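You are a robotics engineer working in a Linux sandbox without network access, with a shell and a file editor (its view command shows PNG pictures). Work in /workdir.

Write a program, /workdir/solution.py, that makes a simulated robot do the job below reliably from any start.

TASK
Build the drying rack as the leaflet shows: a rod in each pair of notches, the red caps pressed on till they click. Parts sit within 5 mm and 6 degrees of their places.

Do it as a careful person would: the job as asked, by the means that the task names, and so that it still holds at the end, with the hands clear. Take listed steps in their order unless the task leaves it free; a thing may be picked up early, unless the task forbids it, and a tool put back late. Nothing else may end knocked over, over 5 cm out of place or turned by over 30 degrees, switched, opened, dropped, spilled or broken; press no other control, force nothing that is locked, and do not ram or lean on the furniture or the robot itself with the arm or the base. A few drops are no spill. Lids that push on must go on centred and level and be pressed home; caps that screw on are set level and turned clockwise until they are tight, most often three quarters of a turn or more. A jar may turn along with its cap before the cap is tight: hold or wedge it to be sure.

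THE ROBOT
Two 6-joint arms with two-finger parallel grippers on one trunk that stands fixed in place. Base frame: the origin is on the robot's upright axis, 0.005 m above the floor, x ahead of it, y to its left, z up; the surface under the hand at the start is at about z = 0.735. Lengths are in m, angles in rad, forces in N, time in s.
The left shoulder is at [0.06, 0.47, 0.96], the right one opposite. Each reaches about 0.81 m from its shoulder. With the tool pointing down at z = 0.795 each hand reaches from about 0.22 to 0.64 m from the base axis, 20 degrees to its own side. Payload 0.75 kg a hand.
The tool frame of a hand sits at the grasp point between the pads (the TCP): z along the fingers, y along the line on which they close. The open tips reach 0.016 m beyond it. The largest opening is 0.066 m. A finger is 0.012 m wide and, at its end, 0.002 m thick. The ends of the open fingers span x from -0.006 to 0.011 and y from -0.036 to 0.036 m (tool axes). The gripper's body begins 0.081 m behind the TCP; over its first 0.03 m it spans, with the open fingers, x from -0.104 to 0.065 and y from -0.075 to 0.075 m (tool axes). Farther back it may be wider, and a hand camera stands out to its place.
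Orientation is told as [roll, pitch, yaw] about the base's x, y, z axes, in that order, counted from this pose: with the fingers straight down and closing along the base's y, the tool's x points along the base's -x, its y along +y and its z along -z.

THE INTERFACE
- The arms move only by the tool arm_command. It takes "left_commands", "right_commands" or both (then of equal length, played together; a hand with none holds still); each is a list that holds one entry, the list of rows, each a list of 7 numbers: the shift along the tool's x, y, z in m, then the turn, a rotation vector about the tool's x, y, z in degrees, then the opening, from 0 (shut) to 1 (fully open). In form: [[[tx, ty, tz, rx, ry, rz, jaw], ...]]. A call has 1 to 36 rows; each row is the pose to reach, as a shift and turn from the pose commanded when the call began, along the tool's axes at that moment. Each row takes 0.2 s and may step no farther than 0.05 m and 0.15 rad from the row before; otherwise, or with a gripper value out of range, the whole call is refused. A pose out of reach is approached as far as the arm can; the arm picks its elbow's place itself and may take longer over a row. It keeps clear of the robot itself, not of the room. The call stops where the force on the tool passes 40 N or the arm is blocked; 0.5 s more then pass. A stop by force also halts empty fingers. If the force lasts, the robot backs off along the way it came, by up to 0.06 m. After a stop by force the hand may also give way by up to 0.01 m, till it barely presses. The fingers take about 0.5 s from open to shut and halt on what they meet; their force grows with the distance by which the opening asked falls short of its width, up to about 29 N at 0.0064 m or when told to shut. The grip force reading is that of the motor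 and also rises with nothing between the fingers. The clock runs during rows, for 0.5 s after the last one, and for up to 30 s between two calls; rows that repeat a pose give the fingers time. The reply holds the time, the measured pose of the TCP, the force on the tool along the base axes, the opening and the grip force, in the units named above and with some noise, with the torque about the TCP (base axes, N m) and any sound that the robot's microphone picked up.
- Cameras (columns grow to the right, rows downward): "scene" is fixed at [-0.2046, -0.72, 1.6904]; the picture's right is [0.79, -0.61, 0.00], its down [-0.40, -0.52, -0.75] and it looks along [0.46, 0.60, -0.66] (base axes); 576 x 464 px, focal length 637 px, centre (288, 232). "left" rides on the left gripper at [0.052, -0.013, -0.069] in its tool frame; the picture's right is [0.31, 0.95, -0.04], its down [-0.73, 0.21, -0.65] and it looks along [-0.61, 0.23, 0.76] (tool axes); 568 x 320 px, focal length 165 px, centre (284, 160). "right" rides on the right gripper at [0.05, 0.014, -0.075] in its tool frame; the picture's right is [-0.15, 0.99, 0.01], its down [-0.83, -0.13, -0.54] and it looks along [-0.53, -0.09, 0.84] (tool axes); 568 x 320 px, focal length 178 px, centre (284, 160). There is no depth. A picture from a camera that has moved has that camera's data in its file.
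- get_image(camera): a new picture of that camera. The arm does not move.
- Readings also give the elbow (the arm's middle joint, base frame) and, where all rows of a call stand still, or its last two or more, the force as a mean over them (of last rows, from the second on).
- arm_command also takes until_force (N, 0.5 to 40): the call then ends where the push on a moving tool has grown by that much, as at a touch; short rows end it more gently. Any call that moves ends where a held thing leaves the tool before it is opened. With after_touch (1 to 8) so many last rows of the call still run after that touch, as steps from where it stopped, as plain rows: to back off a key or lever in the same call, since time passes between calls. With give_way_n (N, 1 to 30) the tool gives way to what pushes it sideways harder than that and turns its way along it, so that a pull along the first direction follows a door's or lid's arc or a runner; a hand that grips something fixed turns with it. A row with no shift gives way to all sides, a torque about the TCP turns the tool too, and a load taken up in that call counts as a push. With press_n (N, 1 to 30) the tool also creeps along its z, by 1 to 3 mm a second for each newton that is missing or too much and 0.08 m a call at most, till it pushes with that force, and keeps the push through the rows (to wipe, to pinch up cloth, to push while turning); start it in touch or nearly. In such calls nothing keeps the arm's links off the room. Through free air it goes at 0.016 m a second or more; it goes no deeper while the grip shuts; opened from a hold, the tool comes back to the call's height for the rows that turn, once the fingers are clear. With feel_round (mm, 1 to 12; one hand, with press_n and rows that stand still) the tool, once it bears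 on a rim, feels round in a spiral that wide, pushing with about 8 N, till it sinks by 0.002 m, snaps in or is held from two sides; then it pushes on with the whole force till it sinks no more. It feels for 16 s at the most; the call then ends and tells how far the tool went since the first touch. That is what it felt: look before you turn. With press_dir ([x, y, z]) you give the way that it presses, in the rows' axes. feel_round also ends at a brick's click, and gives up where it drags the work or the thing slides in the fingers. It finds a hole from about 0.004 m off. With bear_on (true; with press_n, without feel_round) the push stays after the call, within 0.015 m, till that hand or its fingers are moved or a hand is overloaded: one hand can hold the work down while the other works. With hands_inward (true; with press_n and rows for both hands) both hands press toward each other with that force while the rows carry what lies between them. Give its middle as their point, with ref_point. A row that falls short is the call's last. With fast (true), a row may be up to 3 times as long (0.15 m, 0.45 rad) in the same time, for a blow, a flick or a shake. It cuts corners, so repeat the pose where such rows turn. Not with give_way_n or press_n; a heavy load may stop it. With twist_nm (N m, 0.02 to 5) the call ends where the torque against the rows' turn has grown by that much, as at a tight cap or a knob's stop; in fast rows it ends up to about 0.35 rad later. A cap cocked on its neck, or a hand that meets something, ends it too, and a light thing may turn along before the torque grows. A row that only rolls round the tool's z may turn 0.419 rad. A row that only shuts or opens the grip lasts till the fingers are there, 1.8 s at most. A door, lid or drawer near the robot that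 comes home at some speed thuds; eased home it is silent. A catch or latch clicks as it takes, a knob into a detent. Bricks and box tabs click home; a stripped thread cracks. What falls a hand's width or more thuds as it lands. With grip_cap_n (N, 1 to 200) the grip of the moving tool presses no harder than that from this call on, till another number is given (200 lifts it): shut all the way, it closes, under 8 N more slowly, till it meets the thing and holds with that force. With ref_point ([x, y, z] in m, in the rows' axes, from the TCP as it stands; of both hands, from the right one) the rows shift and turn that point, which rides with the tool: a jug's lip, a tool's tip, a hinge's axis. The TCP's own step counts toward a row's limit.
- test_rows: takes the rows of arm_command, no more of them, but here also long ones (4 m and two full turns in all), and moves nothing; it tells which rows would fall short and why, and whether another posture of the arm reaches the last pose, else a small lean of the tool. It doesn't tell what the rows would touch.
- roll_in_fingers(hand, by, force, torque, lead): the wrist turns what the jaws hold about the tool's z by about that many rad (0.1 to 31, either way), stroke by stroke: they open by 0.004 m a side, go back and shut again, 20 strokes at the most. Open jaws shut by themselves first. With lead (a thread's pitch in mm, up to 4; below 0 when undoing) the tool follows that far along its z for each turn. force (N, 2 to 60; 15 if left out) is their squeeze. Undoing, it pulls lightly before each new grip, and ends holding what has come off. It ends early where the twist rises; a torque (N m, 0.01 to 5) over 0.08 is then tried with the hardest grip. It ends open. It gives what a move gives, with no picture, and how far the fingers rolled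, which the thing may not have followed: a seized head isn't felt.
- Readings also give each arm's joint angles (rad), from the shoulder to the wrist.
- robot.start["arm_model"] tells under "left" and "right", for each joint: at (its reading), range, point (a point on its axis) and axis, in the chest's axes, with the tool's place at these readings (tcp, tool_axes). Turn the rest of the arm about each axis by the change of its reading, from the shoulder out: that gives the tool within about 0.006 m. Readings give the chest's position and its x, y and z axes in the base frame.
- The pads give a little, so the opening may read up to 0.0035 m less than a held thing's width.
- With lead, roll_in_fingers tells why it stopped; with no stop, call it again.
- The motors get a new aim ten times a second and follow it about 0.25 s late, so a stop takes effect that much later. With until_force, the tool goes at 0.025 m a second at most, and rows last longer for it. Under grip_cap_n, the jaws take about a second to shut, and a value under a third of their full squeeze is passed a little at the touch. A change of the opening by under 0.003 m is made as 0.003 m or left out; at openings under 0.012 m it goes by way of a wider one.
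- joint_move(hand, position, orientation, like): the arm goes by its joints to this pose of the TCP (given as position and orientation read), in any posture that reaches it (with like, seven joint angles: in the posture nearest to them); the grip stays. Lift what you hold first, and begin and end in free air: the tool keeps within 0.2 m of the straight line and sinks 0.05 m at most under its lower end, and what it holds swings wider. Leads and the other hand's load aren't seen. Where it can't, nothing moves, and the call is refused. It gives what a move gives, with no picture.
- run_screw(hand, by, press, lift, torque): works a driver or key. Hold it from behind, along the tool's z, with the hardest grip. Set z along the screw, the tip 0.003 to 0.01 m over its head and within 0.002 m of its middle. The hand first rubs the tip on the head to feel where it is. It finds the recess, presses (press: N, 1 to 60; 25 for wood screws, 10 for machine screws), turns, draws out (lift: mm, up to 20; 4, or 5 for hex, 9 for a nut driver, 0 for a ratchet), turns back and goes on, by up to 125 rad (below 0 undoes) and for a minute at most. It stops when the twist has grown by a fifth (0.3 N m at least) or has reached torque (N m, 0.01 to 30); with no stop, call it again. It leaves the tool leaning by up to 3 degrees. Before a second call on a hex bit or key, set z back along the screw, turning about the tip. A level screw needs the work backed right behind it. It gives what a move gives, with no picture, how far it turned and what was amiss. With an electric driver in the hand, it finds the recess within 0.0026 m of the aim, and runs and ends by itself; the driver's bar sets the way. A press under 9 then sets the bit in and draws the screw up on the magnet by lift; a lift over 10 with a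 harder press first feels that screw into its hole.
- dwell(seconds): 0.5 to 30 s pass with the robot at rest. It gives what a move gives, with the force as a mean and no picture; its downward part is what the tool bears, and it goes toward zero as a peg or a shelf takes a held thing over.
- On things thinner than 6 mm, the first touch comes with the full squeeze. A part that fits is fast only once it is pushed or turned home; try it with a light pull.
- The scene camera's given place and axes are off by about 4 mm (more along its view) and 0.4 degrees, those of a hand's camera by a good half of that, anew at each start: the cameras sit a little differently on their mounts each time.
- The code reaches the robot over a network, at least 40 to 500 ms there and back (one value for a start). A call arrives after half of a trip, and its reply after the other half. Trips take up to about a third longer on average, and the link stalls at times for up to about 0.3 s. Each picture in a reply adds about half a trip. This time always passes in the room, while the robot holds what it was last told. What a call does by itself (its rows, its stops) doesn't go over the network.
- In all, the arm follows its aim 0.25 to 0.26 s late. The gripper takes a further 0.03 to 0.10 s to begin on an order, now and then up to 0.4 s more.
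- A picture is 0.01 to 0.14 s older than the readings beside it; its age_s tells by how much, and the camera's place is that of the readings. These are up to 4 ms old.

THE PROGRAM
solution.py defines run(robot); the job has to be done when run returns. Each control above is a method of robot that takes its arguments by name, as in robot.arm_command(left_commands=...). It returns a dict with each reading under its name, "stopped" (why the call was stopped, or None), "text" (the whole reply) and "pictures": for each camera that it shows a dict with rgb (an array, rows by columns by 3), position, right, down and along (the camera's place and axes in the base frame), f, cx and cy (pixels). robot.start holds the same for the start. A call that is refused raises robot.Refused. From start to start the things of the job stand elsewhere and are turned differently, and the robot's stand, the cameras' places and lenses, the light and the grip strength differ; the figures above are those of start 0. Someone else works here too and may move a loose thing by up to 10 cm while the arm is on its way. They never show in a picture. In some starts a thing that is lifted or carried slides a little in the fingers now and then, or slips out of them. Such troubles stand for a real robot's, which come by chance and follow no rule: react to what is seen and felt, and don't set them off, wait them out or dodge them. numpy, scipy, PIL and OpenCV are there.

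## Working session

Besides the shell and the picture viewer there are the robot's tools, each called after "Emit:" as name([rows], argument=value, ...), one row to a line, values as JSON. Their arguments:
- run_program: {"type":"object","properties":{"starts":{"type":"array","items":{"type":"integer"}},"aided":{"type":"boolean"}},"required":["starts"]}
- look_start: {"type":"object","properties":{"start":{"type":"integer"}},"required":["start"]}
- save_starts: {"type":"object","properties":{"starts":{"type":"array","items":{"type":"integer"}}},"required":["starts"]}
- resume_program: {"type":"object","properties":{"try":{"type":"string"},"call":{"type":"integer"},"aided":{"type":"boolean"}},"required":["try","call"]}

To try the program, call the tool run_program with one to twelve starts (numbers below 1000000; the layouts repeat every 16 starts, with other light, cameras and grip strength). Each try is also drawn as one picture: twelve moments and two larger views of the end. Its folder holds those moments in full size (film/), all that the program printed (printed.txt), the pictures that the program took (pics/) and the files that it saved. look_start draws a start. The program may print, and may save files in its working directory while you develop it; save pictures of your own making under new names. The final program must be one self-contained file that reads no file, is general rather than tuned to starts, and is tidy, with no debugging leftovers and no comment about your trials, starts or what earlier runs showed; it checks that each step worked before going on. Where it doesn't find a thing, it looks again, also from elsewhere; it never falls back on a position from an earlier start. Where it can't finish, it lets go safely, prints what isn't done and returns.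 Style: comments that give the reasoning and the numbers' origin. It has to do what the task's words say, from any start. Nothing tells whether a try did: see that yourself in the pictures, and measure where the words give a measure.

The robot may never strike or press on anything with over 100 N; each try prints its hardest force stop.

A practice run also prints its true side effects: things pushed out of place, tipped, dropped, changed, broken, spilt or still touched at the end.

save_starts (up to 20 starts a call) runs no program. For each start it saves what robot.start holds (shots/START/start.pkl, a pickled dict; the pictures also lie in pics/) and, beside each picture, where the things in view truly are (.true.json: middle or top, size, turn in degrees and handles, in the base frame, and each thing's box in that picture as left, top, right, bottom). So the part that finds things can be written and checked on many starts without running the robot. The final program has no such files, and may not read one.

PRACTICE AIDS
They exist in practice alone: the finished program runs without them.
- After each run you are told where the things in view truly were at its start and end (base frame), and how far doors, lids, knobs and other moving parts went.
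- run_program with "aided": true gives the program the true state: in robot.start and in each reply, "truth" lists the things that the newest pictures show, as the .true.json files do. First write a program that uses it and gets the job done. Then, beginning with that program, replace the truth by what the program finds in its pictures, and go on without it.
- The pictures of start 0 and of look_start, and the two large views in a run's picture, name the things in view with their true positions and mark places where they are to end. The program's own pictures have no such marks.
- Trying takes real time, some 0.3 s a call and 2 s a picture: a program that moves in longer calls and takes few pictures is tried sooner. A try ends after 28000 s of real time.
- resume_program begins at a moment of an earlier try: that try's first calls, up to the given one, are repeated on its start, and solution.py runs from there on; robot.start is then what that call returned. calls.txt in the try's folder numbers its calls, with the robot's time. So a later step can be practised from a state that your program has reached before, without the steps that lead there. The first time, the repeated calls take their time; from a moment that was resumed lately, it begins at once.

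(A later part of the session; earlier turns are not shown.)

```bash
cd /workdir && cat src/k_job.py src/h_seats.py
```

```text
# ---------------------------------------------------------------- the job

class Job:
    def __init__(self, robot):
        self.belief = Belief()
        self.arms = Arms(robot, self.belief)
        self.eyes = Eyes(robot, self.belief, self.arms)
        self.hands = Hands(self.belief, self.arms, self.eyes)
        self.steps = rack(self.belief)
        self.seats = [seat for step in self.steps for seat in step]
        self.grips = {}
        self.troubles = Setback, robot.Refused, np.linalg.LinAlgError

    def survey(self):
        belief = self.belief
        self.eyes.calibrate()
        self.eyes.seek(LOOSE, 4)
        self.grips = {kind: Grips(belief, kind) for kind in LOOSE}

    def next_seat(self):
        """Each step is gone through twice: a hand may have brushed a neighbour, and later it can't be mended."""
        for step in self.steps:
            seat = min(step, key=lambda seat: (seat.checks, seat.part is None, -seat.pose(self.belief)[0, 3]))
            if seat.checks < 2:
                return seat
        return None

    def choose(self, seat):
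        """A loose part for the seat: the one in hand, else the nearest, and after setbacks the others in turn."""
        belief = self.belief
        seated = [other.part for other in self.seats]
        loose = [part for part in belief.known() if part.kind == seat.kind and part not in seated]
        if not loose:
            self.eyes.overview()
            self.eyes.seek([seat.kind], 16)
            raise Setback("a %s had to be searched for" % seat.kind)
        loose.sort(key=lambda part: min(norm(belief.middle(part) - shoulder) for shoulder in SHOULDER.values()))
        return next((part for part in loose if part.parent != "table"), loose[seat.setbacks // 2 % len(loose)])

    def empty_hands(self, but=None):
        for hand in HANDS:
            for part in self.belief.on(hand):
                if part is not but:
                    self.hands.lay_down(part, self.grips[part.kind])

    def bring(self, part, seat):
        # A cap is too small for two hands, and lies too low to be taken from the side, as a far post asks.
        # So it may stop over on the teeth of the upper rails.
        stops = [Seat("cap", [(rail, (x, 0, TOOTH))]) for x in np.convolve(NOTCHES, (0.5, 0.5), "valid")
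                 for rail in self.seats if part.kind == "cap" and rail.kind == "yellow rail"]
        grips = self.grips[part.kind]
        plan = Plan(self.belief, grips, part, seat, stops)
        for _ in range(10):
            if part.parent not in HANDS:
                cost, hand, hold = plan.picking()
                if cost == np.inf:
                    break
                self.hands.pick(hand, part, grips, hold)
            cost, place, like = plan.setting()
            if plan.passing().min() < cost:
                self.hands.pass_over(part, grips, *plan.meeting())
            elif cost < np.inf:
                self.hands.fit(part, grips, place, like)
            else:  # it has slid into a hold that leads nowhere
                self.hands.lay_down(part, grips)
            if seat.part:
                return
        raise Setback("no way to bring the %s to its place" % part.kind)

    def is_home(self, seat):
        """Whether the pictures show a part in its seat. One that seems not to be is given a second look."""
        for cameras in ((*HANDS, "scene"), ()):
            self.hands.measure(seat.part, seat, 1.2 * MM, cameras)
            if seat.holds_home(self.belief, seat.part):
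                return True
            self.belief.unsettle(seat.part, 2)
        return False

    def fill(self, seat):
        """Does what is left to do for a seat, and checks it."""
        part = seat.part or self.choose(seat)
        self.empty_hands(but=part)
        if not seat.part:
            seat.clicks = self.arms.clicks
            self.bring(part, seat)
        elif seat.checks:
            self.belief.unsettle(part, 0.7)
        if seat.rest and self.arms.clicks == seat.clicks:
            self.hands.press(part, seat, *Plan(self.belief, self.grips["cap"], part, seat).pressing())
        clicked = seat.rest and self.arms.clicks > seat.clicks  # that tells more surely than a picture
        if not clicked and not self.is_home(seat):
            seat.part, seat.checks = None, 0
            raise Setback("the %s isn't home" % seat.kind)
        if seat.rest and not clicked:
            raise Setback("the cap didn't click")
        seat.checks += 1

    def forget(self, thing):
        thing.parent = None
        for seat in self.seats:
            if seat.part is thing or seat.part and None in seat.bearers:
                seat.part, seat.checks = None, 0

    def get_clear(self, hand):
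        """After a setback: gives up a part that is gone, and moves off whatever the hand is close to."""
        belief, arms = self.belief, self.arms
        belief.bound_for[hand] = []
        for part in belief.on(hand):
            if not self.hands.holds(hand):
                self.forget(part)
        if hand in arms.astray:
            arms.anchor(hand)
        if not belief.on(hand) and not arms.jaws[hand]:
            arms.grip(hand, max(0.03, belief.opening[hand] + 0.01))
        room = Room(belief, hand)
        for _ in range(7):
            T = belief.where(hand)
            ways = np.array([shifted(T, 0.02 * EZ)] + [T @ pose(-0.02 * EZ)] * (not belief.on(hand)))
            q = inverse(hand, shifted(ways, -belief[hand, "stand"]))
            if room.gaps(belief.posture(hand))[0] > 0.012 or not in_range(q, 0).any():
                break
            arms.step(hand, ways[(room.gaps(q) + in_range(q, 0)).argmax()], 0)

    def take_stock(self, suspects):
        """Checks everything in the scene camera, looks closely at what is in doubt, and searches for what is gone."""
        belief, eyes = self.belief, self.eyes
        for hand in HANDS:
            self.get_clear(hand)
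        view = eyes.overview()
        belief.unsettle(belief.base, 3)
        if any(fit.support < eyes.TRUSTED for fit in eyes.study(view, [belief.base]).values()):
            eyes.find_base()
        fits = eyes.study(eyes.last["scene"], belief.known()[1:])
        for thing in {*suspects, *(thing for thing, fit in fits.items() if fit.share > 0.5 and fit.support < 0.35)}:
            if thing.parent in HANDS:
                belief.unsettle(thing, 3)
            elif thing.is_known and not eyes.confirm(thing):
                self.forget(thing)
        eyes.seek(LOOSE, 3)

    def work(self):
        """Fills seat after seat, and gives up only when one of them has brought a dozen setbacks."""
        seat, suspects = self.seats[0], None
        while seat.setbacks <= 12:
            try:
                if not self.grips:
                    self.survey()
                elif suspects is not None:
                    self.take_stock(suspects)
                    if seat.setbacks % 4 == 3:  # a fresh grip may help where trying again hasn't
                        self.empty_hands()
                while self.next_seat():
                    seat = self.next_seat()
                    self.fill(seat)
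                    if not self.next_seat():
                        self.take_stock(())
                return
            except self.troubles as error:
                print("Setback:", error.args[0])
                suspects = error.args[1:] if isinstance(error, Setback) else ()
                seat.setbacks += 1

    def leave(self):
        """Leaves nothing in the hands and both arms clear of the work, and tells what isn't done."""
        for _ in range(4):
            try:
                for hand in HANDS:
                    self.get_clear(hand)
                self.empty_hands()
                self.eyes.overview()
                break
            except self.troubles as error:
                print("Setback:", error.args[0])
        undone = [seat.kind for seat in self.seats if not seat.checks]
        for kind in dict.fromkeys(undone):
            print("Not done: %d of the %d %ss." % (undone.count(kind), KIT[kind], kind))
        if not undone:
            print("The rack is built, and all caps have clicked.")


def run(robot):
    job = Job(robot)
    try:
        job.work()
    finally:
        job.leave()


# ---------------------------------------------------------------- where the parts go

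class Seat:
    """The place of one part, told by the points at which it rests on the parts before it.

    mates: pairs of a seat and a point (mm) of its part. ledges: the heights (mm) above the end position at
    which the part can catch on its way down. leeway: how far (mm) to the side it may be and still go in.
    force: the push (N) that takes it home.
    """

    def __init__(self, kind, mates=(), ledges=(0,), leeway=3.5, force=2.5):
        self.kind, self.mates, self.force = kind, mates, force
        self.ledges, self.leeway = np.array(ledges) * MM, leeway * MM
        self.rest = 0.0055 if kind == "cap" and ledges[0] else 0  # a cap is only started on its pin, and pressed later
        self.part, self.setbacks = None, 0
        self.checks = 0  # how often the part was found to be home
        self.clicks = 0  # how many had been heard before it came

    @property
    def bearers(self):
        return [seat.part for seat, _ in self.mates]

    @property
    def hover(self):
        return self.ledges[0] + 0.03

    def points(self, belief, lift=0.0):
        """Where the part meets its bearers when it is so far above the end. Posts guide it along their own axes."""
        guided = min(lift, self.ledges[0])
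        return np.array([apply(belief.where(seat.part), [np.array(point) * MM * belief.scale + guided * EZ])[0]
                         for seat, point in self.mates]) + (lift - guided) * EZ

    def pose(self, belief, lift=0.0, like=None):
        """The part's pose there. Of the orientations that are as good, the one nearest to like."""
        points = self.points(belief, lift)
        span = points[-1] - points[0]
        if like is not None and len(points) == 2:
            span = span * np.sign(span @ like[:, 2 if self.kind == "rod" else 0] + 1e-9)
        R = np.eye(3) if len(points) == 1 else axes_along(span, EZ) if self.kind == "rod" else axes_along(EZ, span)
        if like is not None and SHAPES[self.kind].is_round:
            R = swing(like[:, 2], R[:, 2]) @ like
        return pose(points.mean(0), R)

    def misfit(self, belief, part):
        """How high a part is at each bearer, how far to the side of its way at the most, and how much it is turned."""
        T = belief.where(part)
        lift = T[2, 3] - self.pose(belief)[2, 3]
        wanted, points = self.pose(belief, lift, T[:3, :3]), self.points(belief, lift)
        off = apply(T @ inv(wanted), points) - points
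        return lift + off[:, 2], norm(off[:, :2]).max(), norm(gap(wanted, T)[3:])

    def holds_home(self, belief, part):
        """The task allows 5 mm and 6 degrees; the rest is left for what the pictures get wrong."""
        heights, aside, turn = self.misfit(belief, part)
        return -5 * MM < heights.min() and heights.max() < 3 * MM and aside < 3.6 * MM and turn < 5 * DEG


def rack(belief):
    """The seats, in the leaflet's steps. Within a step the far ones come first, so that nothing is reached over."""
    base = Seat("base")
    base.part = belief.base
    ends = [[Seat("post", [(base, (x, y, SOCKET_FLOOR))], [SOCKET_TOP - SOCKET_FLOOR], 2, 9)
             for y in (-SOCKET_Y, SOCKET_Y)] for x in (-SOCKET_X, SOCKET_X)]
    posts = ends[0] + ends[1]
    teal = [Seat("teal rail", [(post, (0, 0, COLLAR)) for post in pair],
                 [POST_LENGTH - COLLAR, SHOULDER_HEIGHT - COLLAR], 2.4, 5) for pair in ends]
    yellow = [Seat("yellow rail", [(post, (0, 0, SHOULDER_HEIGHT)) for post in pair],
                   [POST_LENGTH - SHOULDER_HEIGHT], 2.4, 5) for pair in ends]
    caps = [Seat("cap", [(post, (0, 0, SHOULDER_HEIGHT + BAR))], [POST_LENGTH - SHOULDER_HEIGHT - BAR], 2.2, 9)
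            for post in posts]
    lower, upper = ([Seat("rod", [(rail, (x, 0, BAR + 6)) for rail in rails], [TOOTH - BAR], 2.4, 3) for x in NOTCHES]
                    for rails in (teal, yellow))
    return [posts, teal, lower, yellow, caps, upper]
```

```bash
cd /workdir && cat src/f_motion.py src/g_looking.py
```

```text
# ---------------------------------------------------------------- moving

class Setback(Exception):
    """A step didn't work out. The job takes stock and tries again."""


class Room:
    """What one arm has to keep clear of, as things stand."""

    FAR = 0.04  # gaps wider than this aren't told apart

    def __init__(self, belief, hand, but=(), other_arm=True):
        self.belief, self.hand = belief, hand
        self.load = [belief.balls(thing, thing.local) for thing in belief.on(hand) if thing not in but]
        balls = [belief.balls(thing) for thing in belief.known() if thing.parent != hand and thing not in but]
        if other_arm:
            balls += [belief.arm_balls(OTHER[hand], q) for q in (None, *belief.bound_for[OTHER[hand]])]
        self.balls = np.concatenate([np.zeros((0, 4)), *balls])
        self.solids = TRUNK
        if belief.base.parent:
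            self.solids = np.concatenate([TRUNK, belief.solids([belief.base])[:1], belief.leaflet])

    def gaps(self, q, opening=None, load=None):
        """The least gap to anything, for each of some postures."""
        links = [shifted(T, self.belief[self.hand, "stand"]) for T in forward(self.hand, np.atleast_2d(q))]
        opening = self.belief.opening[self.hand] if opening is None else opening
        gaps = np.full(len(links[0]), self.FAR)
        for limb in self.belief.limbs[self.hand]:
            T = limb.frame(links, opening)
            margin = 0 if limb.finger else 0.004 if limb.link == 2 else 0.012
            i, j = np.nonzero(norm(apply(T, [limb.middle]) - self.balls[:, :3]) < limb.radius + self.FAR)
            local = np.einsum("ni,nij->nj", self.balls[j, :3] - T[i, :3, 3], T[i, :3, :3])
            np.minimum.at(gaps, i, outside(limb.solid[None], local) - self.balls[j, 3] - margin)
            skin = apply(T, limb.skin)
            floor = self.belief.table + (0 if limb.finger else TRAY_RIM)  # only fingers go below the trays' rims
            gaps = np.minimum(gaps, np.minimum(outside(self.solids, skin), skin[..., 2] - floor).min(1) - margin)
        for balls in self.load if load is None else load:
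            centres = apply(links[2], balls[:, :3])
            free = np.minimum(outside(self.solids, centres), centres[..., 2] - self.belief.table)
            if len(self.balls):
                distance, nearest = cKDTree(self.balls[:, :3]).query(centres)
                free = np.minimum(free, distance - self.balls[nearest, 3])
            gaps = np.minimum(gaps, (free - balls[:, 3]).min(1))
        return gaps

    def route(self, start, goal):
        """Postures to go through, straight in the joints, 25 mm clear of all but what is near at either end."""
        hand, ends = self.hand, np.array([start, goal])
        end_gaps, end_tools = self.gaps(ends), forward(hand, ends)[2]

        def clear(q):
            away = norm(forward(hand, q)[2][:, None, :3, 3] - end_tools[:, :3, 3])
            return self.gaps(q) > np.minimum((end_gaps - 0.3 * abs(end_gaps) - 0.002 + 0.1 * away).min(1), margin)

        def free(a, b):
            length = sweep(hand, a, b)
            return all(clear(np.linspace(a, b, int(length / spacing) + 3)).all() for spacing in (0.08, 0.012))

        # A tree of chance moves, mostly up and back along the fingers, grows from each end until the two meet.
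        trees = [[start]], [[goal]]
        for turn, margin in enumerate(np.linspace(0.025, 0.01, 300)):
            tree, other = trees[turn % 2], trees[1 - turn % 2]
            near = min(other, key=lambda way: norm(way[-1] - tree[-1][-1]) * DICE.uniform(1, 1.5))
            if free(tree[-1][-1], near[-1]):
                way, short = (tree[-1] + near[::-1])[::-1 if turn % 2 else 1], [0]
                while short[-1] < len(way) - 1:
                    short.append(next(i for i in range(len(way) - 1, 0, -1)
                                      if i == short[-1] + 1 or free(way[short[-1]], way[i])))
                return [way[i] for i in short]
            way = tree[DICE.integers(len(tree))]
            T = forward(hand, way[-1])[2]
            size, up, back = DICE.random((3, 24, 1))
            q = inverse(hand, shifted(T, 0.2 * size * (up * EZ - back * T[:3, 2] + 0.4 * DICE.normal(size=(24, 3)))))
            q += size * DICE.random((24, 1)) ** 2 * (near[-1] - q + 0.5 * DICE.normal(size=(24, 6)))
            q = q[in_range(q, 0.3) & in_workspace(forward(hand, q)[2]) & clear(q)]
            tree += itertools.islice((way + [via] for via in q[:4] if free(way[-1], via)), 1)
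        raise Setback("no free way for the %s arm" % hand)


def in_workspace(tools):
    """Over the table and the robot's own plate: what stands elsewhere in the room isn't known."""
    return (abs(tools[..., 1, 3]) < 0.75) & (tools[..., 0, 3] > 0.1)


def sweep(hand, a, b):
    """About how far the gripper, or the end of a part in it, travels between two postures."""
    tools = forward(hand, np.linspace(a, b, 5))[2]
    return norm(np.diff(apply(tools, [0.12 * EX, -0.12 * EX, -WRIST * EZ]), axis=0)).max(1).sum()


class Arms:
    """Sends the commands, and makes up for the joints' sag and friction from the readings."""

    FULL_OPENING = 0.066
    # For each joint, from commanded against read angles: how far it droops for a metre of lever, how far it
    # trails its command, by how much it wobbles while the arm moves, and its N m for each rad that it gives.
    DROOP = np.array([0, 2.0, 1.3, 3.0, 1.4, 0]) * DEG
    FRICTION = np.array([0.08, 0.8, 0.35, 0.18, 0.15, 0.1]) * DEG
    WOBBLE = np.array([0.06, 0.1, 0.15, 0.17, 0.17, 0.17]) * DEG
    STIFFNESS = np.array([1000, 250, 250, 70, 120, 10])

    def __init__(self, robot, belief):
        self.robot, self.belief = robot, belief
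        self.take_in(robot.start)
        self.aim = {hand: self.read_pose(hand) for hand in HANDS}
        self.jaws = dict(belief.opening)
        self.trim = {hand: np.zeros((2, 6)) for hand in HANDS}  # learnt on the spot: more droop, more friction
        self.astray = set(HANDS)  # hands whose commanded pose isn't known exactly
        self.clicks = 0

    def read_pose(self, hand):
        R = Rotation.from_euler("xyz", self.reply[hand + "_orientation"]).as_matrix()
        return pose(self.reply[hand + "_position"], R @ np.diag([-1.0, 1, -1]))

    def take_in(self, reply):
        self.reply = reply
        for hand in HANDS:
            self.belief.read(hand, inverse(hand, self.read_pose(hand)))
            self.belief.opening[hand] = reply[hand + "_opening"]

    def send(self, hand, poses, **options):
        """One call. Raises a Setback if it ended early."""
        steps = inv(self.aim[hand]) @ poses
        jaw = min(1, self.jaws[hand] / self.FULL_OPENING)
        rows = np.c_[steps[:, :3, 3], rotvec(steps[:, :3, :3]) / DEG, np.full(len(steps), jaw)].round(6)
        self.take_in(self.robot.arm_command(**{hand + "_commands": [rows.tolist()]}, **options))
        self.aim[hand] = poses[-1]
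        self.clicks += any(sound in self.reply["text"].partition("heard")[2] for sound in ("click", "snap"))
        if self.reply["stopped"] or "out of reach" in self.reply["text"]:
            self.aim[hand] = self.read_pose(hand)
            self.astray.add(hand)
            raise Setback("the %s arm stopped: %s" % (hand, self.reply["stopped"] or "out of reach"))

    def anchor(self, hand):
        """Rows count from the commanded pose, which isn't told. A joint move to where the hand is makes it known."""
        position, orientation = (list(self.reply[hand + key]) for key in ("_position", "_orientation"))
        aim = self.read_pose(hand)
        try:
            self.take_in(self.robot.joint_move(hand=hand, position=position, orientation=orientation,
                                               like=list(self.reply[hand + "_joint angles"])))
        except self.robot.Refused:
            return
        self.aim[hand] = aim
        self.astray.discard(hand)

    def play(self, hand, legs, speed=1.0):
        """Runs through legs of commanded postures, easing in and out of each, within the rows' limits."""
        poses = []
        for q in legs:
            tools = forward(hand, q)[2]
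            turn = norm(rotvec(tools[1:, :3, :3] @ tools[:-1, :3, :3].swapaxes(1, 2)))
            rows = np.max([norm(np.diff(tools[:, :3, 3], axis=0)) / 0.046, turn / 0.14,
                           abs(np.diff(q, axis=0)).max(1) / 0.2], axis=0) / speed
            clock = np.r_[0, np.cumsum(rows + 1e-9)]
            n = int(clock[-1] + min(clock[-1], 1) + 1)
            shares = np.where(np.arange(n) % max(n - 1, 1), 1, 0.5)
            ticks = np.cumsum(shares) / shares.sum() * clock[-1]
            poses += list(forward(hand, np.stack([np.interp(ticks, clock, joint) for joint in q.T], -1))[2])
        while poses:
            # A rotation vector is ambiguous from half a turn on.
            turn = norm(rotvec((inv(self.aim[hand]) @ poses[:36])[:, :3, :3]))
            n = np.argmax(np.r_[turn, 4] > 2.95)
            self.send(hand, np.array(poses[:n]))
            poses = poses[n:]

    def way(self, change):
        """Which way each joint has to be urged. One that is within its wobble of the goal is left to stick."""
        return np.sign(change) * np.minimum(1, (change / self.WOBBLE) ** 2)

    def command(self, hand, q, way, push=0.0):
        """The angles to ask for, so that the joints come to q and the tool bears straight down with push N."""
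        droop, friction = self.trim[hand]
        lead = (self.DROOP - push / self.STIFFNESS) * jacobian(hand, q)[2] + droop + (self.FRICTION + friction) * way
        return (q + lead).clip(JOINT_LOW, JOINT_HIGH)

    def travel(self, hand, T):
        """Goes through free air to a tool pose, to within a few mm."""
        belief = self.belief
        goal = belief.reading_for(hand, T)
        route = Room(belief, hand).route(belief.posture(hand), goal + belief.sag(hand, goal))
        if hand in self.astray:
            self.anchor(hand)
        self.trim[hand] *= 0.4
        commands = [inverse(hand, self.aim[hand])]
        commands += [self.command(hand, b - belief.sag(hand, b), self.way(b - a)) for a, b in zip(route, route[1:])]
        self.play(hand, [np.linspace(a, b, 60) for a, b in zip(commands, commands[1:])], 0.8 if belief.on(hand) else 1)

    def step(self, hand, T, push=None):
        """A short, straight move. In free air, that is with no push given, it learns from how it lands."""
        belief, here = self.belief, self.belief.where(hand)
        whole = gap(here, T)
        n = int(max(norm(whole[:3]) / 0.015, norm(whole[3:]) / 0.06)) + 1
        q = np.array([belief.reading[hand]] + [belief.reading_for(hand, advanced(here, whole * (i + 1) / n))
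                                               for i in range(n)])
        ways = self.way(np.diff(q, axis=0) * n)
        # A longer move first takes up the friction, or the joints would set off one after the other.
        rows = [(q[0], 0.8 * ways[0])] * (n > 1) + list(zip(q[1:], ways))
        poses = [self.aim[hand]]
        for angles, way in rows:
            stride = gap(poses[-1], forward(hand, self.command(hand, angles, way, push or 0))[2])
            parts = int(max(norm(stride[:3]) / 0.03, norm(stride[3:]) / 0.1)) + 1
            poses += [advanced(poses[-1], stride * (i + 1) / parts) for i in range(parts)]
        self.send(hand, np.array(poses[1:37]))
        if push is None:
            # Left to itself the arm lands within 4 mm, and its friction reads as less than 9 N against that way.
            short = T[:3, 3] - belief.where(hand)[:3, 3]
            if norm(short) > 4 * MM and unit(short) @ self.reply[hand + "_wrist_force"] < -9:
                raise Setback("something is in the way of the %s hand" % hand)
            miss = (q[-1] - belief.reading[hand]).clip(-DEG, DEG)
            lesson = 0.85 * miss - 0.5 * miss.clip(-2 * self.WOBBLE, 2 * self.WOBBLE)
            self.trim[hand] = (self.trim[hand] + [0.75 * lesson, 0.25 * lesson * ways[-1]]).clip(-1.5 * DEG, 1.5 * DEG)

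    def off(self, hand, T, points=((0, 0, 0),)):
        """How far some points of the tool's frame are from where the pose T has them. Height counts less."""
        return norm((apply(T, points) - apply(self.belief.where(hand), points)) * (1, 1, 0.35)).max()

    def settle(self, hand, T, within, points=((0, 0, 0),), tries=6):
        for _ in range(tries):
            if self.off(hand, T, points) > within:
                self.step(hand, T)

    def ease(self, hand):
        """Asks for no more than the pose that the arm has, so that it doesn't spring when it comes free."""
        self.step(hand, self.belief.where(hand), 0)

    def grip(self, hand, opening):
        if opening != self.jaws[hand]:
            self.jaws[hand] = opening
            self.send(hand, self.aim[hand][None])


# ---------------------------------------------------------------- looking

class Eyes:
    """Takes the pictures, and brings the cameras to where they see well."""

    TRUSTED = 0.45  # a fit with less support is taken to have missed

    def __init__(self, robot, belief, arms):
        self.robot, self.belief, self.arms = robot, belief, arms
        self.last = {camera: View(camera, robot.get_image(camera=camera)["pictures"][camera])
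                     for camera in (*HANDS, "scene")}
        belief.mount["scene"] = self.last["scene"].given
        for hand in HANDS:
            belief.mount[hand] = inv(arms.read_pose(hand)) @ self.last[hand].given
            belief.limbs[hand] = limbs(belief.mount[hand][:3, 3])

    def snap(self, camera):
        self.last[camera].maps.clear()  # they are large, and can be drawn anew
        view = self.last[camera] = View(camera, self.robot.get_image(camera=camera)["pictures"][camera])
        self.recall(view)
        return view

    def recall(self, view):
        """A hand camera's place tells where its arm read to be."""
        if view.camera in HANDS:
            self.belief.read(view.camera, inverse(view.camera, view.given @ inv(self.belief.mount[view.camera])))

    def study(self, view, things):
        """Fits the things one by one, so that each narrows the search for the next. Gives those in sight."""
        belief, fits = self.belief, {}
        for thing in things:
            fit = Fitter(belief, view, thing).run()
            if not fit or fit.length < 20:
                continue
            if fit.support < 0.6 and fit.share > 0.35:
                P = belief.P.copy()
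                belief.unsettle(thing, 3)
                moved = Fitter(belief, view, thing).run()
                if moved and moved.share > 0.35 and moved.support > max(0.58, fit.support + 0.15):
                    fit = moved
                else:
                    belief.P = P
            fits[thing] = fit
            if fit.support > self.TRUSTED:
                belief.learn(*fit.update)
        return fits

    def look(self, camera, things):
        """The support that a new picture gives to each of the things that should be in it."""
        if not any(Fitter(self.belief, self.last[camera], thing).choose_visible() for thing in things):
            return {}
        return {thing: fit.support for thing, fit in self.study(self.snap(camera), things).items()}

    def vantage(self, hand, points, things, near=0.14, bonus=None):
        """Takes the free hand to where its camera sees most of the points. False if there is no such place."""
        belief, n = self.belief, 6000
        mount = belief.mount[hand]
        sight = unit(np.c_[DICE.normal(size=(n, 2)), -0.25 - abs(DICE.normal(size=n))])
        distance = near + 0.3 * DICE.random(n) ** 2
        eyes = points.mean(0) - sight * distance[:, None]
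        # In the tool's axes the clear part of the picture lies ahead of and between the fingertips.
        clear = np.c_[DICE.uniform(-0.6, -0.05, n), DICE.uniform(-0.3, 0.3, n), np.ones(n)]
        R = axes_along(sight, DICE.normal(size=(n, 3))) @ axes_along(clear, EX).swapaxes(1, 2)
        tools = pose(eyes - R @ mount[:3, 3], R)
        q = inverse(hand, tools)
        keep = in_range(q) & in_workspace(tools) & (tools[:, 2, 3] > belief.table + 0.07)
        tools, q, eyes, sight, distance = (a[keep] for a in (tools, q, eyes, sight, distance))
        local = apply(inv(tools), points)
        fingers = np.array([placed(limb.solid, limb.frame([pose()] * 3, Arms.FULL_OPENING), 1, 2 * MM)
                            for limb in belief.limbs[hand] if limb.finger])
        framed = (self.last[hand].shows(apply(inv(mount), local), 14)
                  & ~hidden(fingers, mount[:3, 3], local.reshape(-1, 3)).reshape(local.shape[:2]))
        ease = -1.5 * distance - 0.04 * abs(q - belief.posture(hand)).max(1) - 0.05 * strain(q)
        ease += bonus(q, sight) if bonus else 0
        room, rated = Room(belief, hand), []
        plate = belief.solids(thing for thing in belief.known() if thing is belief.base)[:1]
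        order = np.argsort(-framed.mean(1) - ease)[:500]
        for i in order[room.gaps(q[order], Arms.FULL_OPENING) > 0.03][:30]:
            # Wooden parts show best against the base or, seen from the side, against the room.
            plain = hidden(plate, eyes[i], 8 * points - 7 * eyes[i]) | (unit(points - eyes[i])[:, 2] > -0.4)
            shown = framed[i] & ~hidden(belief.screens(hand, things, q[i]), eyes[i], points)
            share = np.mean(shown * (0.8 + 0.2 * plain))
            rated += [(share + ease[i], i)] if share > 0.2 else []
        for _, i in sorted(rated, reverse=True)[:3]:
            try:
                self.arms.travel(hand, tools[i])
                self.arms.grip(hand, Arms.FULL_OPENING)
                return True
            except Setback:
                continue
        return False

    def stand_aside(self, hand):
        """Takes an arm back, out of the other one's way and out of the scene camera's view of the table."""
        belief = self.belief
        table = np.mgrid[0.22:0.72:12j, -0.58:0.58:24j, 0.76:0.76:1j].reshape(3, -1).T
        q = np.array([(pan, lift, bend, 0, np.pi - lift - bend, belief.posture(hand)[5].clip(-2.5, 2.5))
                      for pan in np.linspace(-1.5, 1.5, 13)
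                      for lift, bend in ((-0.9, 2.5), (-0.4, 2.05), (0, 1.7), (0.5, 1.1))])
        tools = shifted(forward(hand, q)[2], belief[hand, "stand"])
        cost = [hidden(np.concatenate(belief.arm_solids(hand, 3 * MM, posture)), belief.mount["scene"][:3, 3],
                       table).mean() for posture in q] + 0.006 * norm(q - belief.posture(hand))
        cost += (Room(belief, hand).gaps(q) < 0.035) | (abs(abs(tools[:, 1, 3]) - 0.58) > 0.24)
        if norm(q[cost.argmin()] - belief.posture(hand)) > 0.1:
            self.arms.travel(hand, tools[cost.argmin()])

    def overview(self):
        for hand in sorted(HANDS, key=lambda hand: len(self.belief.on(hand)) + 1.5 * DICE.random()):
            self.stand_aside(hand)
        return self.snap("scene")

    def close_view(self, points, things=(), slant=0.0):
        """A picture of some points from about above, by the nearer free hand. None if neither gets there."""
        wish = unit(slant * np.r_[unit(DICE.normal(size=2)), 0] - EZ)
        for hand in sorted(HANDS, key=lambda hand: norm(points.mean(0) - SHOULDER[hand])):
            if not self.belief.on(hand):
                self.stand_aside(OTHER[hand])
                if self.vantage(hand, points, things, 0.15, lambda q, sight: 0.7 * sight @ wish):
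                    return self.snap(hand)
        return None

    def confirm(self, thing):
        """Whether any of up to three close pictures shows a thing about where it is believed to be."""
        self.belief.unsettle(thing)
        for _ in range(3):
            view = self.close_view(self.belief.landmarks(thing), [thing], 0.8)
            fit = view and self.study(view, dict.fromkeys([self.belief.base, thing])).get(thing)
            if fit and fit.support > 0.5 and (fit.weakest > 0.25 or thing.parent != "table"):
                return True
        return False

    def seek(self, kinds, patience):
        """Finds missing parts by following the best hint that any picture gave, until so many in a row led nowhere.

        The scene camera only gives hints: from there a post is seven pixels wide. Where there are no good ones,
        the table is gone over patch by patch.
        """
        belief, view, in_vain = self.belief, self.last["scene"], -1
        patch = np.c_[0.09 * circle(8), np.zeros(8)] + np.r_[DICE.uniform(-0.05, 0.05, 2), belief.table + 0.03]
        hints = [(0.85, kind, patch + (x, y, 0))
                 for y in (0.1, -0.1, -0.3, -0.5, 0.3, 0.5) for x in (0.33, 0.55) for kind in kinds]
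        visited = np.zeros((0, 3))

        def promise(hint):
            worth, kind, points = hint
            core = np.r_[points.mean(0), 0.003][None]
            taken = len(points) > len(patch) and any(apart(core, belief.balls(other)) < 0 for other in belief.known())
            return worth - 0.3 * np.sum(norm(visited - core[:, :3]) < 0.03) - 9 * (taken or not belief.missing(kind))

        while True:
            known = len(belief.known())
            for kind in kinds if view else ():
                fits = find(belief, view, kind, np.inf if view.camera == "scene" else 1.2 if "rail" in kind else 1.1)
                hints += [(merit(fit), kind, belief.landmarks(Thing(kind), fit.pose)) for fit in fits]
            in_vain = in_vain + 1 if known == len(belief.known()) else 0
            if in_vain == patience or not any(belief.missing(kind) for kind in kinds):
                return
            points = max(hints, key=promise)[2]
            visited = np.r_[visited, [points.mean(0)]]
            view = self.close_view(points, slant=0.3)
            if view:
                self.study(view, [thing for thing in belief.known() if norm(belief.middle(thing) - visited[-1]) < 0.25])

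    def find_base(self):
        belief = self.belief
        belief.base.parent = None
        find(belief, self.overview(), "base", 1)
        for y in (0, 0.25, -0.25):
            if not belief.base.parent and (view := self.close_view(np.c_[0.15 * circle(8) + (0.48, y), [0.9] * 8])):
                find(belief, view, "base", 1)
        if not belief.base.parent:
            raise Setback("the base isn't to be seen")
        if not len(belief.leaflet):
            # The leaflet stands behind the base, roughly square to it, and leans back; this slab is in front of it.
            B = belief.where(belief.base)
            facing = pose(B[:3, 3], rot(0.6 * wrap(heading(B[:3, 1]), np.pi) * EZ))
            slab = box((0, -0.22, 0.06), (0.1, 0.22, 0.4))
            belief.leaflet = placed(slab[None], facing @ pose(0.17 * EX, rot(35 * DEG * EY)))

    def calibrate(self):
        """Each camera looks at the base out of very different postures, which tells the arm's errors apart."""
        belief, base = self.belief, self.belief.base
        belief.x, belief.P = np.zeros(len(belief.x)), np.diag(belief.prior ** 2)
        self.find_base()
        views = [self.last["scene"]]
        points = apply(belief.where(base), base.shape.edges[::40, :3])
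        for hand in HANDS:
            postures = [belief.posture(hand)]

            def novelty(q, _):
                return 0.4 * norm((q[:, None] - postures) * (1, 1, 1, 1, 1.5, 0.6)).min(1).clip(0, 1.5)

            for _ in range(6):
                if self.vantage(hand, points, [base], 0.2, novelty):
                    postures.append(belief.posture(hand))
                    views.append(self.snap(hand))
                    self.study(views[-1], [base])
            self.stand_aside(hand)
        views.append(self.snap("scene"))
        first, last = (Fitter(belief, view, base).run() for view in (views[0], views[-1]))
        if first and last and abs(first.support - last.support) > 0.15:
            raise Setback("the base was moved meanwhile")
        # The first fits were reckoned about poses that were degrees off, so all are gone through once more.
        now, agreed = dict(belief.reading), []
        belief.P = np.diag(belief.prior ** 2)
        belief.unsettle(base, 4)
        for view in views:
            self.recall(view)
            agreed += [view.camera for fit in self.study(view, [base]).values() if fit.support > self.TRUSTED]
        for hand in HANDS:
            belief.read(hand, now[hand])
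        if min(agreed.count(hand) for hand in HANDS) < 4:
            raise Setback("the pictures of the base don't agree")
```

```bash
cd /workdir && cat src/c_parts.py src/d_belief.py
```

```text
# ---------------------------------------------------------------- the kit

# Sizes in mm of the kit at scale 1, measured by fitting these models to close pictures from many sides.
# All parts share one scale, which is estimated anew in each run.
SOCKET_X, SOCKET_Y, SOCKET_TOP, SOCKET_FLOOR, MAT_TOP = 125, 82, 45, 17, 17
COLLAR, SHOULDER_HEIGHT, POST_LENGTH, CAP_HEIGHT = 90, 170, 196, 20
BAR, TOOTH, NOTCHES = 14, 22, (-54, -18, 18, 54)
TRAY_FLOOR, TRAY_RIM = 0.005, 0.014  # in m above the table
# Hue in degrees and how far it may stray under a colour cast, least and most saturation, least brightness.
PAINTS = {"wood": (32, 23, 0.14, 2, 0.1), "yellow": (48, 20, 0.28, 2, 0.1), "teal": (167, 48, 0.17, 2, 0.07),
          "red": (5, 22, 0.38, 2, 0.04), "mint": (155, 85, -1, 0.42, 0.2), "white": (0, 200, -1, 0.35, 0.3)}


class Shape:
    """A part's edges (to fit pictures), solids (to hide what is behind) and balls (to keep clear of)."""

    def __init__(self, paint, length, width, lying, is_round=False):
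        self.paint, self.length, self.width, self.is_round = paint, length * MM, width * MM, is_round
        # Its poses at rest, long side along x, about a point 20 mm above the table: as laid out, and after a tumble.
        self.lying, self.tumbled = list(lying), []
        self.edges, self.solids, self.balls = np.zeros((0, 7)), np.zeros((0, 18, 4)), np.zeros((0, 4))
        self.paints, self.telling = np.zeros(0, int), np.zeros(0)

    def mark(self, paint=None, telling=1):
        """Notes the paint beside the edges drawn last, and how much they do to tell the part from others."""
        count = len(self.edges) - len(self.paints)
        self.paints = np.r_[self.paints, [list(PAINTS).index(paint or self.paint)] * count]
        self.telling = np.r_[self.telling, [telling] * count]
        return self

    def line(self, a, b, flank=0):
        """Edge samples some 2.5 mm apart: place, step along the edge, and the radius if it is a tube's flank."""
        a, b = np.array(a, float), np.array(b, float)
        n = int(np.clip(norm(b - a) / 2.5, 2, 60))
        rows = [[*(a + t * (b - a)), *((b - a) / n), flank] for t in (np.arange(n) + 0.5) / n]
        self.edges = np.r_[self.edges, np.array(rows) * MM]

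    def ring(self, z, r, x=0, y=0):
        n = int(8 + 2 * r)
        step = 2 * np.pi * r / n
        rows = [[x + r * c, y + r * s, z, -s * step, c * step, 0, 0] for c, s in circle(n)]
        self.edges = np.r_[self.edges, np.array(rows) * MM]

    def tube(self, z0, z1, r, x=0, y=0):
        for side in (-1, 1):
            self.line((x, y, z0), (x, y, z1), side * r)
        self.fill(solid([(MM * (x + r * c), MM * (y + r * s), MM * z) for c, s in circle(12) for z in (z0, z1)]))

    def cone(self, *rims):
        """Between two rims, each given by height and radius."""
        for z, r in rims:
            self.ring(z, r)
        self.fill(solid([(MM * r * c, MM * r * s, MM * z) for c, s in circle(12) for z, r in rims]))

    def fill(self, body):
        self.solids = np.r_[self.solids, body[None]]

    def chain(self, a, b, r):
        n = int(norm(np.subtract(a, b)) / 9 + 1.9)
        self.balls = np.r_[self.balls, np.linspace((*a, r), (*b, r), n) * MM]

    def outline(self, eye):
        """The edge samples as seen from the eye, and for the flanks the direction outward."""
        points, r = self.edges[:, :3].copy(), self.edges[:, 6:]
        toward = (eye - points) * (1, 1, 0)
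        sine = np.minimum(abs(r) / norm(toward)[:, None], 1)
        outward = sine * unit(toward) + np.sign(r) * np.sqrt(1 - sine ** 2) * np.cross(EZ, unit(toward))
        return points + abs(r) * outward, outward


def circle(n):
    angles = np.arange(n) * 2 * np.pi / n
    return np.c_[np.cos(angles), np.sin(angles)]


def base_shape():
    s = Shape("mint", 176, 210, [pose(-MAT_TOP * MM * EZ, rot(90 * DEG * EZ))])  # it is looked for by its mat
    s.fill(box((-0.145, -0.1, 0), (0.145, 0.1, 0.016)))
    for i in (-1, 1):
        s.line((-105, 88 * i, MAT_TOP), (105, 88 * i, MAT_TOP))
        s.line((105 * i, -88, MAT_TOP), (105 * i, 88, MAT_TOP))
        for z in (0.5, 15.5):
            s.line((-139, 100 * i, z), (139, 100 * i, z))
            s.line((145 * i, -94, z), (145 * i, 94, z))
        for y in (-SOCKET_Y, SOCKET_Y):
            x = i * SOCKET_X
            s.tube(16, SOCKET_TOP, 13, x, y)
            s.ring(SOCKET_TOP, 13, x, y)
            s.ring(SOCKET_TOP, 6.7, x, y)
            s.chain((x, y, 28), (x, y, 36), 14)
    return s.mark("white")


def rail_shape(paint, hole):
    s = Shape(paint, 188, 22, [pose(np.array([x, 0, -16]) * MM) for x in (0, -36, 36)])  # one tooth looks like the next
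    s.tumbled = list(pose(-5 * MM * EZ, turns(EX, np.array([90, 180, 270]) * DEG)) @ pose(-11 * MM * EZ))
    flanks = [(-66.9, -65.4)] + [(x + i * 6.8, x + i * 8.3) for x in NOTCHES for i in (-1, 1)] + [(66.9, 65.4)]
    profile = [(-94, 0), (-94, BAR)]
    for (foot0, top0), (foot1, top1) in zip(flanks[::2], flanks[1::2]):
        profile += [(foot0, BAR), (top0, TOOTH), (top1, TOOTH), (foot1, BAR)]
        s.fill(box((top0 * MM, -0.011, 0), (top1 * MM, 0.011, TOOTH * MM)))
    profile += [(94, BAR), (94, 0), (-94, 0)]
    s.fill(box((-0.094, -0.011, 0), (0.094, 0.011, BAR * MM)))
    for (x0, z0), (x1, z1) in zip(profile, profile[1:]):
        s.line((x1, -11, z1), (x1, 11, z1))
        s.mark(telling=1 + (abs(x1) == 94))
        for y in (-11, 11):
            s.line((x0, y, z0), (x1, y, z1))
        s.mark()
    for i in (-1, 1):
        s.ring(BAR, hole, i * SOCKET_Y)
        s.chain((-88, 4.5 * i, 7), (88, 4.5 * i, 7), 7)
        s.chain((-62, 7 * i, 18), (62, 7 * i, 18), 4.5)
    return s.mark(telling=2)


def post_shape():
    s = Shape("wood", 190, 14, pose(R=turns(EY, [-90 * DEG, 90 * DEG])) @ pose(-95 * MM * EZ), True)
    s.tube(1.6, COLLAR - 4, 7)
    s.tube(COLLAR, SHOULDER_HEIGHT - 1.3, 7)
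    s.mark()  # long flanks are found in any wood grain, too: the ends and the collar are what tells
    s.cone((0, 5.4), (1.6, 7))
    s.tube(COLLAR - 4, COLLAR, 11)
    s.ring(COLLAR - 4, 11)
    s.ring(COLLAR, 11)
    s.cone((SHOULDER_HEIGHT - 1.3, 7), (SHOULDER_HEIGHT, 5.7))
    s.cone((POST_LENGTH - 2.2, 4.5), (POST_LENGTH, 2.5))
    s.mark(telling=2.5)
    s.tube(SHOULDER_HEIGHT, POST_LENGTH - 2.2, 4.5)
    s.chain((0, 0, 5), (0, 0, 165), 7.5)
    for x, y in 8.5 * circle(8)[:4]:
        s.chain((x, y, 87.5), (-x, -y, 87.5), 3)
    s.chain((0, 0, 176), (0, 0, 192), 5)
    return s.mark(telling=8)  # only the pin shows which way round it lies


def rod_shape():
    s = Shape("wood", 284, 12, [pose(R=rot(90 * DEG * EY))], True)
    s.tube(-138, 138, 6)
    s.mark()
    s.chain((0, 0, -135), (0, 0, 135), 6.5)
    for i in (-1, 1):
        s.ring(138 * i, 6)
        s.ring(138 * i, 9)
        s.tube(138 * i, 146 * i, 9)
        s.cone((146 * i, 9), (150 * i, 5))
        s.chain((0, 0, 143 * i), (0, 0, 143 * i), 9)
    return s.mark("white", 4)


def cap_shape():
    s = Shape("red", 20, 22, [pose(-13 * MM * EZ)], True)
    s.tumbled = list(pose(-4 * MM * EZ, axes_along(np.c_[circle(8), np.zeros(8)], EZ)) @ pose(-9 * MM * EZ))
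    s.ring(0, 4.7)
    s.ring(0.3, 11)
    s.tube(0, 15.5, 11)
    s.cone((15.5, 11), (CAP_HEIGHT, 7))
    s.chain((0, 0, 9), (0, 0, 9), 12)
    return s.mark()


SHAPES = {"base": base_shape(), "post": post_shape(), "rod": rod_shape(), "cap": cap_shape(),
          "teal rail": rail_shape("teal", 7.3), "yellow rail": rail_shape("yellow", 4.8)}
KIT = {"base": 1, "teal rail": 2, "yellow rail": 2, "cap": 4, "rod": 8, "post": 4}
LOOSE = list(KIT)[1:]


# ---------------------------------------------------------------- what is known, and how well

def spread(shift_mm, turn_deg):
    """Six standard deviations from one or three of each sort."""
    return np.r_[np.ones(3) * shift_mm * MM, np.ones(3) * turn_deg * DEG]


def both(R):
    """Turns a shift and a rotation vector alike."""
    return np.kron(np.eye(2), R)


def carried(J, lever):
    """How a point moves that rides, at the end of the lever, on a frame that moves by J."""
    return np.r_[J[:3] + np.cross(J[3:].T, lever).T, J[3:]]


class Thing:
    """A part of the kit. Its pose is told in its parent's frame: the table's, a hand's or the base's."""

    def __init__(self, kind):
        self.kind, self.parent, self.local = kind, None, None
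        self.snags = []     # tool poses in which the fingers met something else on their way to it
        self.origin = None  # the berth that it was taken from

    @property
    def shape(self):
        return SHAPES[self.kind]

    @property
    def is_known(self):
        return self.parent.is_known if isinstance(self.parent, Thing) else self.parent is not None


class Belief:
    """One Kalman filter over the parts' poses and the errors of the arms and cameras.

    The readings are off by degrees, the fits have some 0.4 mm of play. But nearly all of the error
    stays the same through a run (joint zeros, sag, mounts), so every picture helps to take it out.
    """

    PLAY = spread(0.6, 0.18)  # what is left after that, and changes with the posture

    def __init__(self):
        self.things = [Thing(kind) for kind, count in KIT.items() for _ in range(count)]
        self.base = self.things[0]
        # The spreads are those that the task tells for sizes, stand, cameras and readings.
        prior = {"scale": [0.04], "table": [0.008], "scene": spread((4, 4, 8), 0.4)}
        for hand in HANDS:
            prior[hand, "zero"] = np.array([1.3, 1.3, 1.5, 2, 2, 2]) * DEG
            prior[hand, "sag"] = np.array([0, 1, 1.5, 3, 3, 0]) * DEG  # per metre of lever
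            prior[hand, "stand"] = np.full(3, 3.5 * MM)
            prior[hand, "mount"] = spread(2.5, 0.3)
            prior[hand, "play"] = self.PLAY
        prior.update({thing: np.zeros(6) for thing in self.things})
        ends = np.cumsum([len(v) for v in prior.values()])
        self.slot = {name: slice(end - len(v), end) for (name, v), end in zip(prior.items(), ends)}
        self.prior = np.concatenate(list(prior.values()))
        self.x, self.P = np.zeros(ends[-1]), np.diag(self.prior ** 2)
        self.reading = {}  # each arm's joint angles
        self.opening = {}  # of each hand
        self.mount = {}    # each camera's given pose: on its tool, or in the room
        self.limbs = {}
        self.bound_for = {hand: [] for hand in HANDS}  # postures that the other arm has to leave room for
        self.leaflet = np.zeros((0, 18, 4))

    def __getitem__(self, name):
        return self.x[self.slot[name]]

    @property
    def scale(self):
        return np.exp(self["scale"][0])

    @property
    def table(self):
        return 0.738 + self["table"][0]

    def sag(self, hand, q):
        """True less read joint angles, near this posture."""
        return self[hand, "zero"] + self[hand, "sag"] * jacobian(hand, q)[2]

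    def posture(self, hand):
        return self.reading[hand] + self.sag(hand, self.reading[hand])

    def reading_for(self, hand, T):
        """What the joints will read when the tool truly is at T."""
        q = inverse(hand, shifted(T @ inv(nudge(self[hand, "play"])), -self[hand, "stand"]))
        return q - self.sag(hand, q - self[hand, "zero"])

    def read(self, hand, q):
        """Takes in new joint angles. The farther the arm went, the less is known of its play."""
        keep = np.exp(-norm(q - self.reading.get(hand, q)) / 0.4)
        s = self.slot[hand, "play"]
        self.x[s] *= keep
        self.P[s] *= keep
        self.P[:, s] *= keep
        self.P[s, s] += np.diag((1 - keep ** 2) * self.PLAY ** 2)
        self.reading[hand] = q

    def frame(self, what):
        """The pose of the table, a tool or a thing, and how it shifts and turns with the state."""
        J = np.zeros((6, len(self.x)))
        if what == "table":
            J[2, self.slot["table"]] = 1
            return pose(self.table * EZ), J
        if what in HANDS:
            q = self.posture(what)
            joints = jacobian(what, q)
            J[:, self.slot[what, "zero"]], J[:, self.slot[what, "sag"]] = joints, joints * joints[2]
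            J[:3, self.slot[what, "stand"]] = np.eye(3)
            return self.child(shifted(forward(what, q)[2], self[what, "stand"]), J, (what, "play"))
        return self.child(*self.frame(what.parent), what, what.local)

    def child(self, T, J, name, local=np.eye(4)):
        C = T @ local @ nudge(self[name])
        J = carried(J, C[:3, 3] - T[:3, 3])
        J[:, self.slot[name]] = both(C[:3, :3])
        return C, J

    def camera(self, name):
        if name == "scene":
            return self.child(self.mount[name], np.zeros((6, len(self.x))), name)
        return self.child(*self.frame(name), (name, "mount"), self.mount[name])

    def where(self, what):
        return self.frame(what)[0]

    def relative(self, camera, thing):
        """A thing's pose before a camera, and how that (in its own axes) and its size go with the state."""
        (C, Jc), (T, J) = self.camera(camera), self.frame(thing)
        G = both(T[:3, :3].T) @ (J - carried(Jc, T[:3, 3] - C[:3, 3]))
        return inv(C) @ T, np.r_[G, np.eye(1, len(self.x), self.slot["scale"].start)]

    def learn(self, G, S, information, pull):
        """The Kalman update, from the normal equations of a fit whose unknowns had the covariance S."""
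        PG = self.P @ G.T
        gain = PG @ inv(np.eye(len(G)) + information @ S)
        self.x = self.x + gain @ pull
        self.P = self.P - gain @ information @ PG.T
        self.P = (self.P + self.P.T) / 2
        for thing in self.known():
            thing.local = thing.local @ nudge(self[thing])
            self.x[self.slot[thing]] = 0

    def put(self, thing, parent, T, sigma, frame=None):
        """Starts afresh with a thing: it is at T, give or take sigma, and goes with the parent."""
        s = self.slot[thing]
        self.P[s] = self.P[:, s] = 0
        thing.parent, thing.local = parent, inv(self.where(parent)) @ T
        self.doubt(thing, sigma, frame)

    def doubt(self, thing, sigma, frame=None):
        """The thing may have moved by sigma along and about a frame's axes; without one, about its own middle."""
        T, frame = self.where(thing), pose(self.middle(thing)) if frame is None else frame
        A = both(T[:3, :3].T) @ carried(both(frame[:3, :3]) * sigma, T[:3, 3] - frame[:3, 3])
        A[5] *= not thing.shape.is_round  # a spin that can't be seen is left alone
        self.P[self.slot[thing], self.slot[thing]] += A @ A.T

    def unsettle(self, thing, times=1.0):
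        """Allows for the small moves that go unnoticed: a slide between the pads, a nudge on the table."""
        if thing.parent in HANDS:
            self.doubt(thing, times * spread((3, 0.3, 2), (0.3, 3, 0.3)), self.where(thing.parent))
        elif thing is self.base:
            self.doubt(thing, times * spread((2, 2, 0), (0, 0, 0.5)))
        else:
            self.doubt(thing, times * spread((1.5, 1.5, 1), 0.8))

    def loosen(self, hand):
        """Under a changed load the slack in an arm's gears falls differently."""
        s = self.slot[hand, "play"]
        self.P[s, s] += np.diag(spread(1.5, 0.4) ** 2)

    def uncertainty(self, a, b, point):
        """Covariance of the offset between two things, where they meet."""
        Ja, Jb = (carried(J, point - T[:3, 3])[:3] for T, J in (self.frame(a), self.frame(b)))
        return (Ja - Jb) @ self.P @ (Ja - Jb).T

    def known(self):
        return [thing for thing in self.things if thing.is_known]

    def missing(self, kind):
        return [thing for thing in self.on(None) if thing.kind == kind]

    def on(self, parent):
        return [thing for thing in self.things if thing.parent == parent]

    def balls(self, thing, T=None):
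        balls = thing.shape.balls * self.scale
        return np.c_[apply(self.where(thing) if T is None else T, balls[:, :3]), balls[:, 3]]

    def middle(self, thing):
        return self.balls(thing)[:, :3].mean(0)

    def berth(self, thing, T=None):
        """A level frame at the middle of a lying part, with x along it."""
        T = self.where(thing) if T is None else T
        return pose(self.balls(thing, T)[:, :3].mean(0), axes_along(EZ, T[:3, 2 * thing.shape.is_round] + 1e-3 * EX))

    def landmarks(self, thing, T=None):
        """Some points along the top of a thing, for a camera to aim at."""
        balls = self.balls(thing, T)
        balls = balls[np.linspace(0, len(balls) - 1, 12).astype(int)]
        return balls[:, :3] + balls[:, 3:] * EZ

    def arm_solids(self, hand, grow, q=None, camera=True):
        links = forward(hand, self.posture(hand) if q is None else q)
        links = [shifted(T, self[hand, "stand"]) for T in links]
        return [placed(limb.solid[None], limb.frame(links, self.opening[hand]), 1, grow * (1 if limb.finger else 3))
                for limb in self.limbs[hand][:None if camera else -1]]

    def arm_balls(self, hand, q=None, opening=None):
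        links = forward(hand, self.posture(hand) if q is None else q)
        return np.concatenate([np.c_[apply(limb.frame(links, opening or self.opening[hand]), limb.skin)
                                     + self[hand, "stand"], np.full(len(limb.skin), 0.002 if limb.finger else 0.01)]
                               for limb in self.limbs[hand]])

    def solids(self, things):
        return np.concatenate([TRUNK[:0]] + [placed(thing.shape.solids, self.where(thing), self.scale, -0.3 * MM)
                                             for thing in things])

    def screens(self, camera, but=(), q=None):
        """All that can hide something from a camera. The arms are grown a little, to keep off their outlines."""
        solids = [self.solids(thing for thing in self.known() if thing not in but)]
        for hand in HANDS:
            solids += self.arm_solids(hand, MM, q, False) if hand == camera else self.arm_solids(hand, 2 * MM)
        return np.concatenate([*solids, TRUNK])
```

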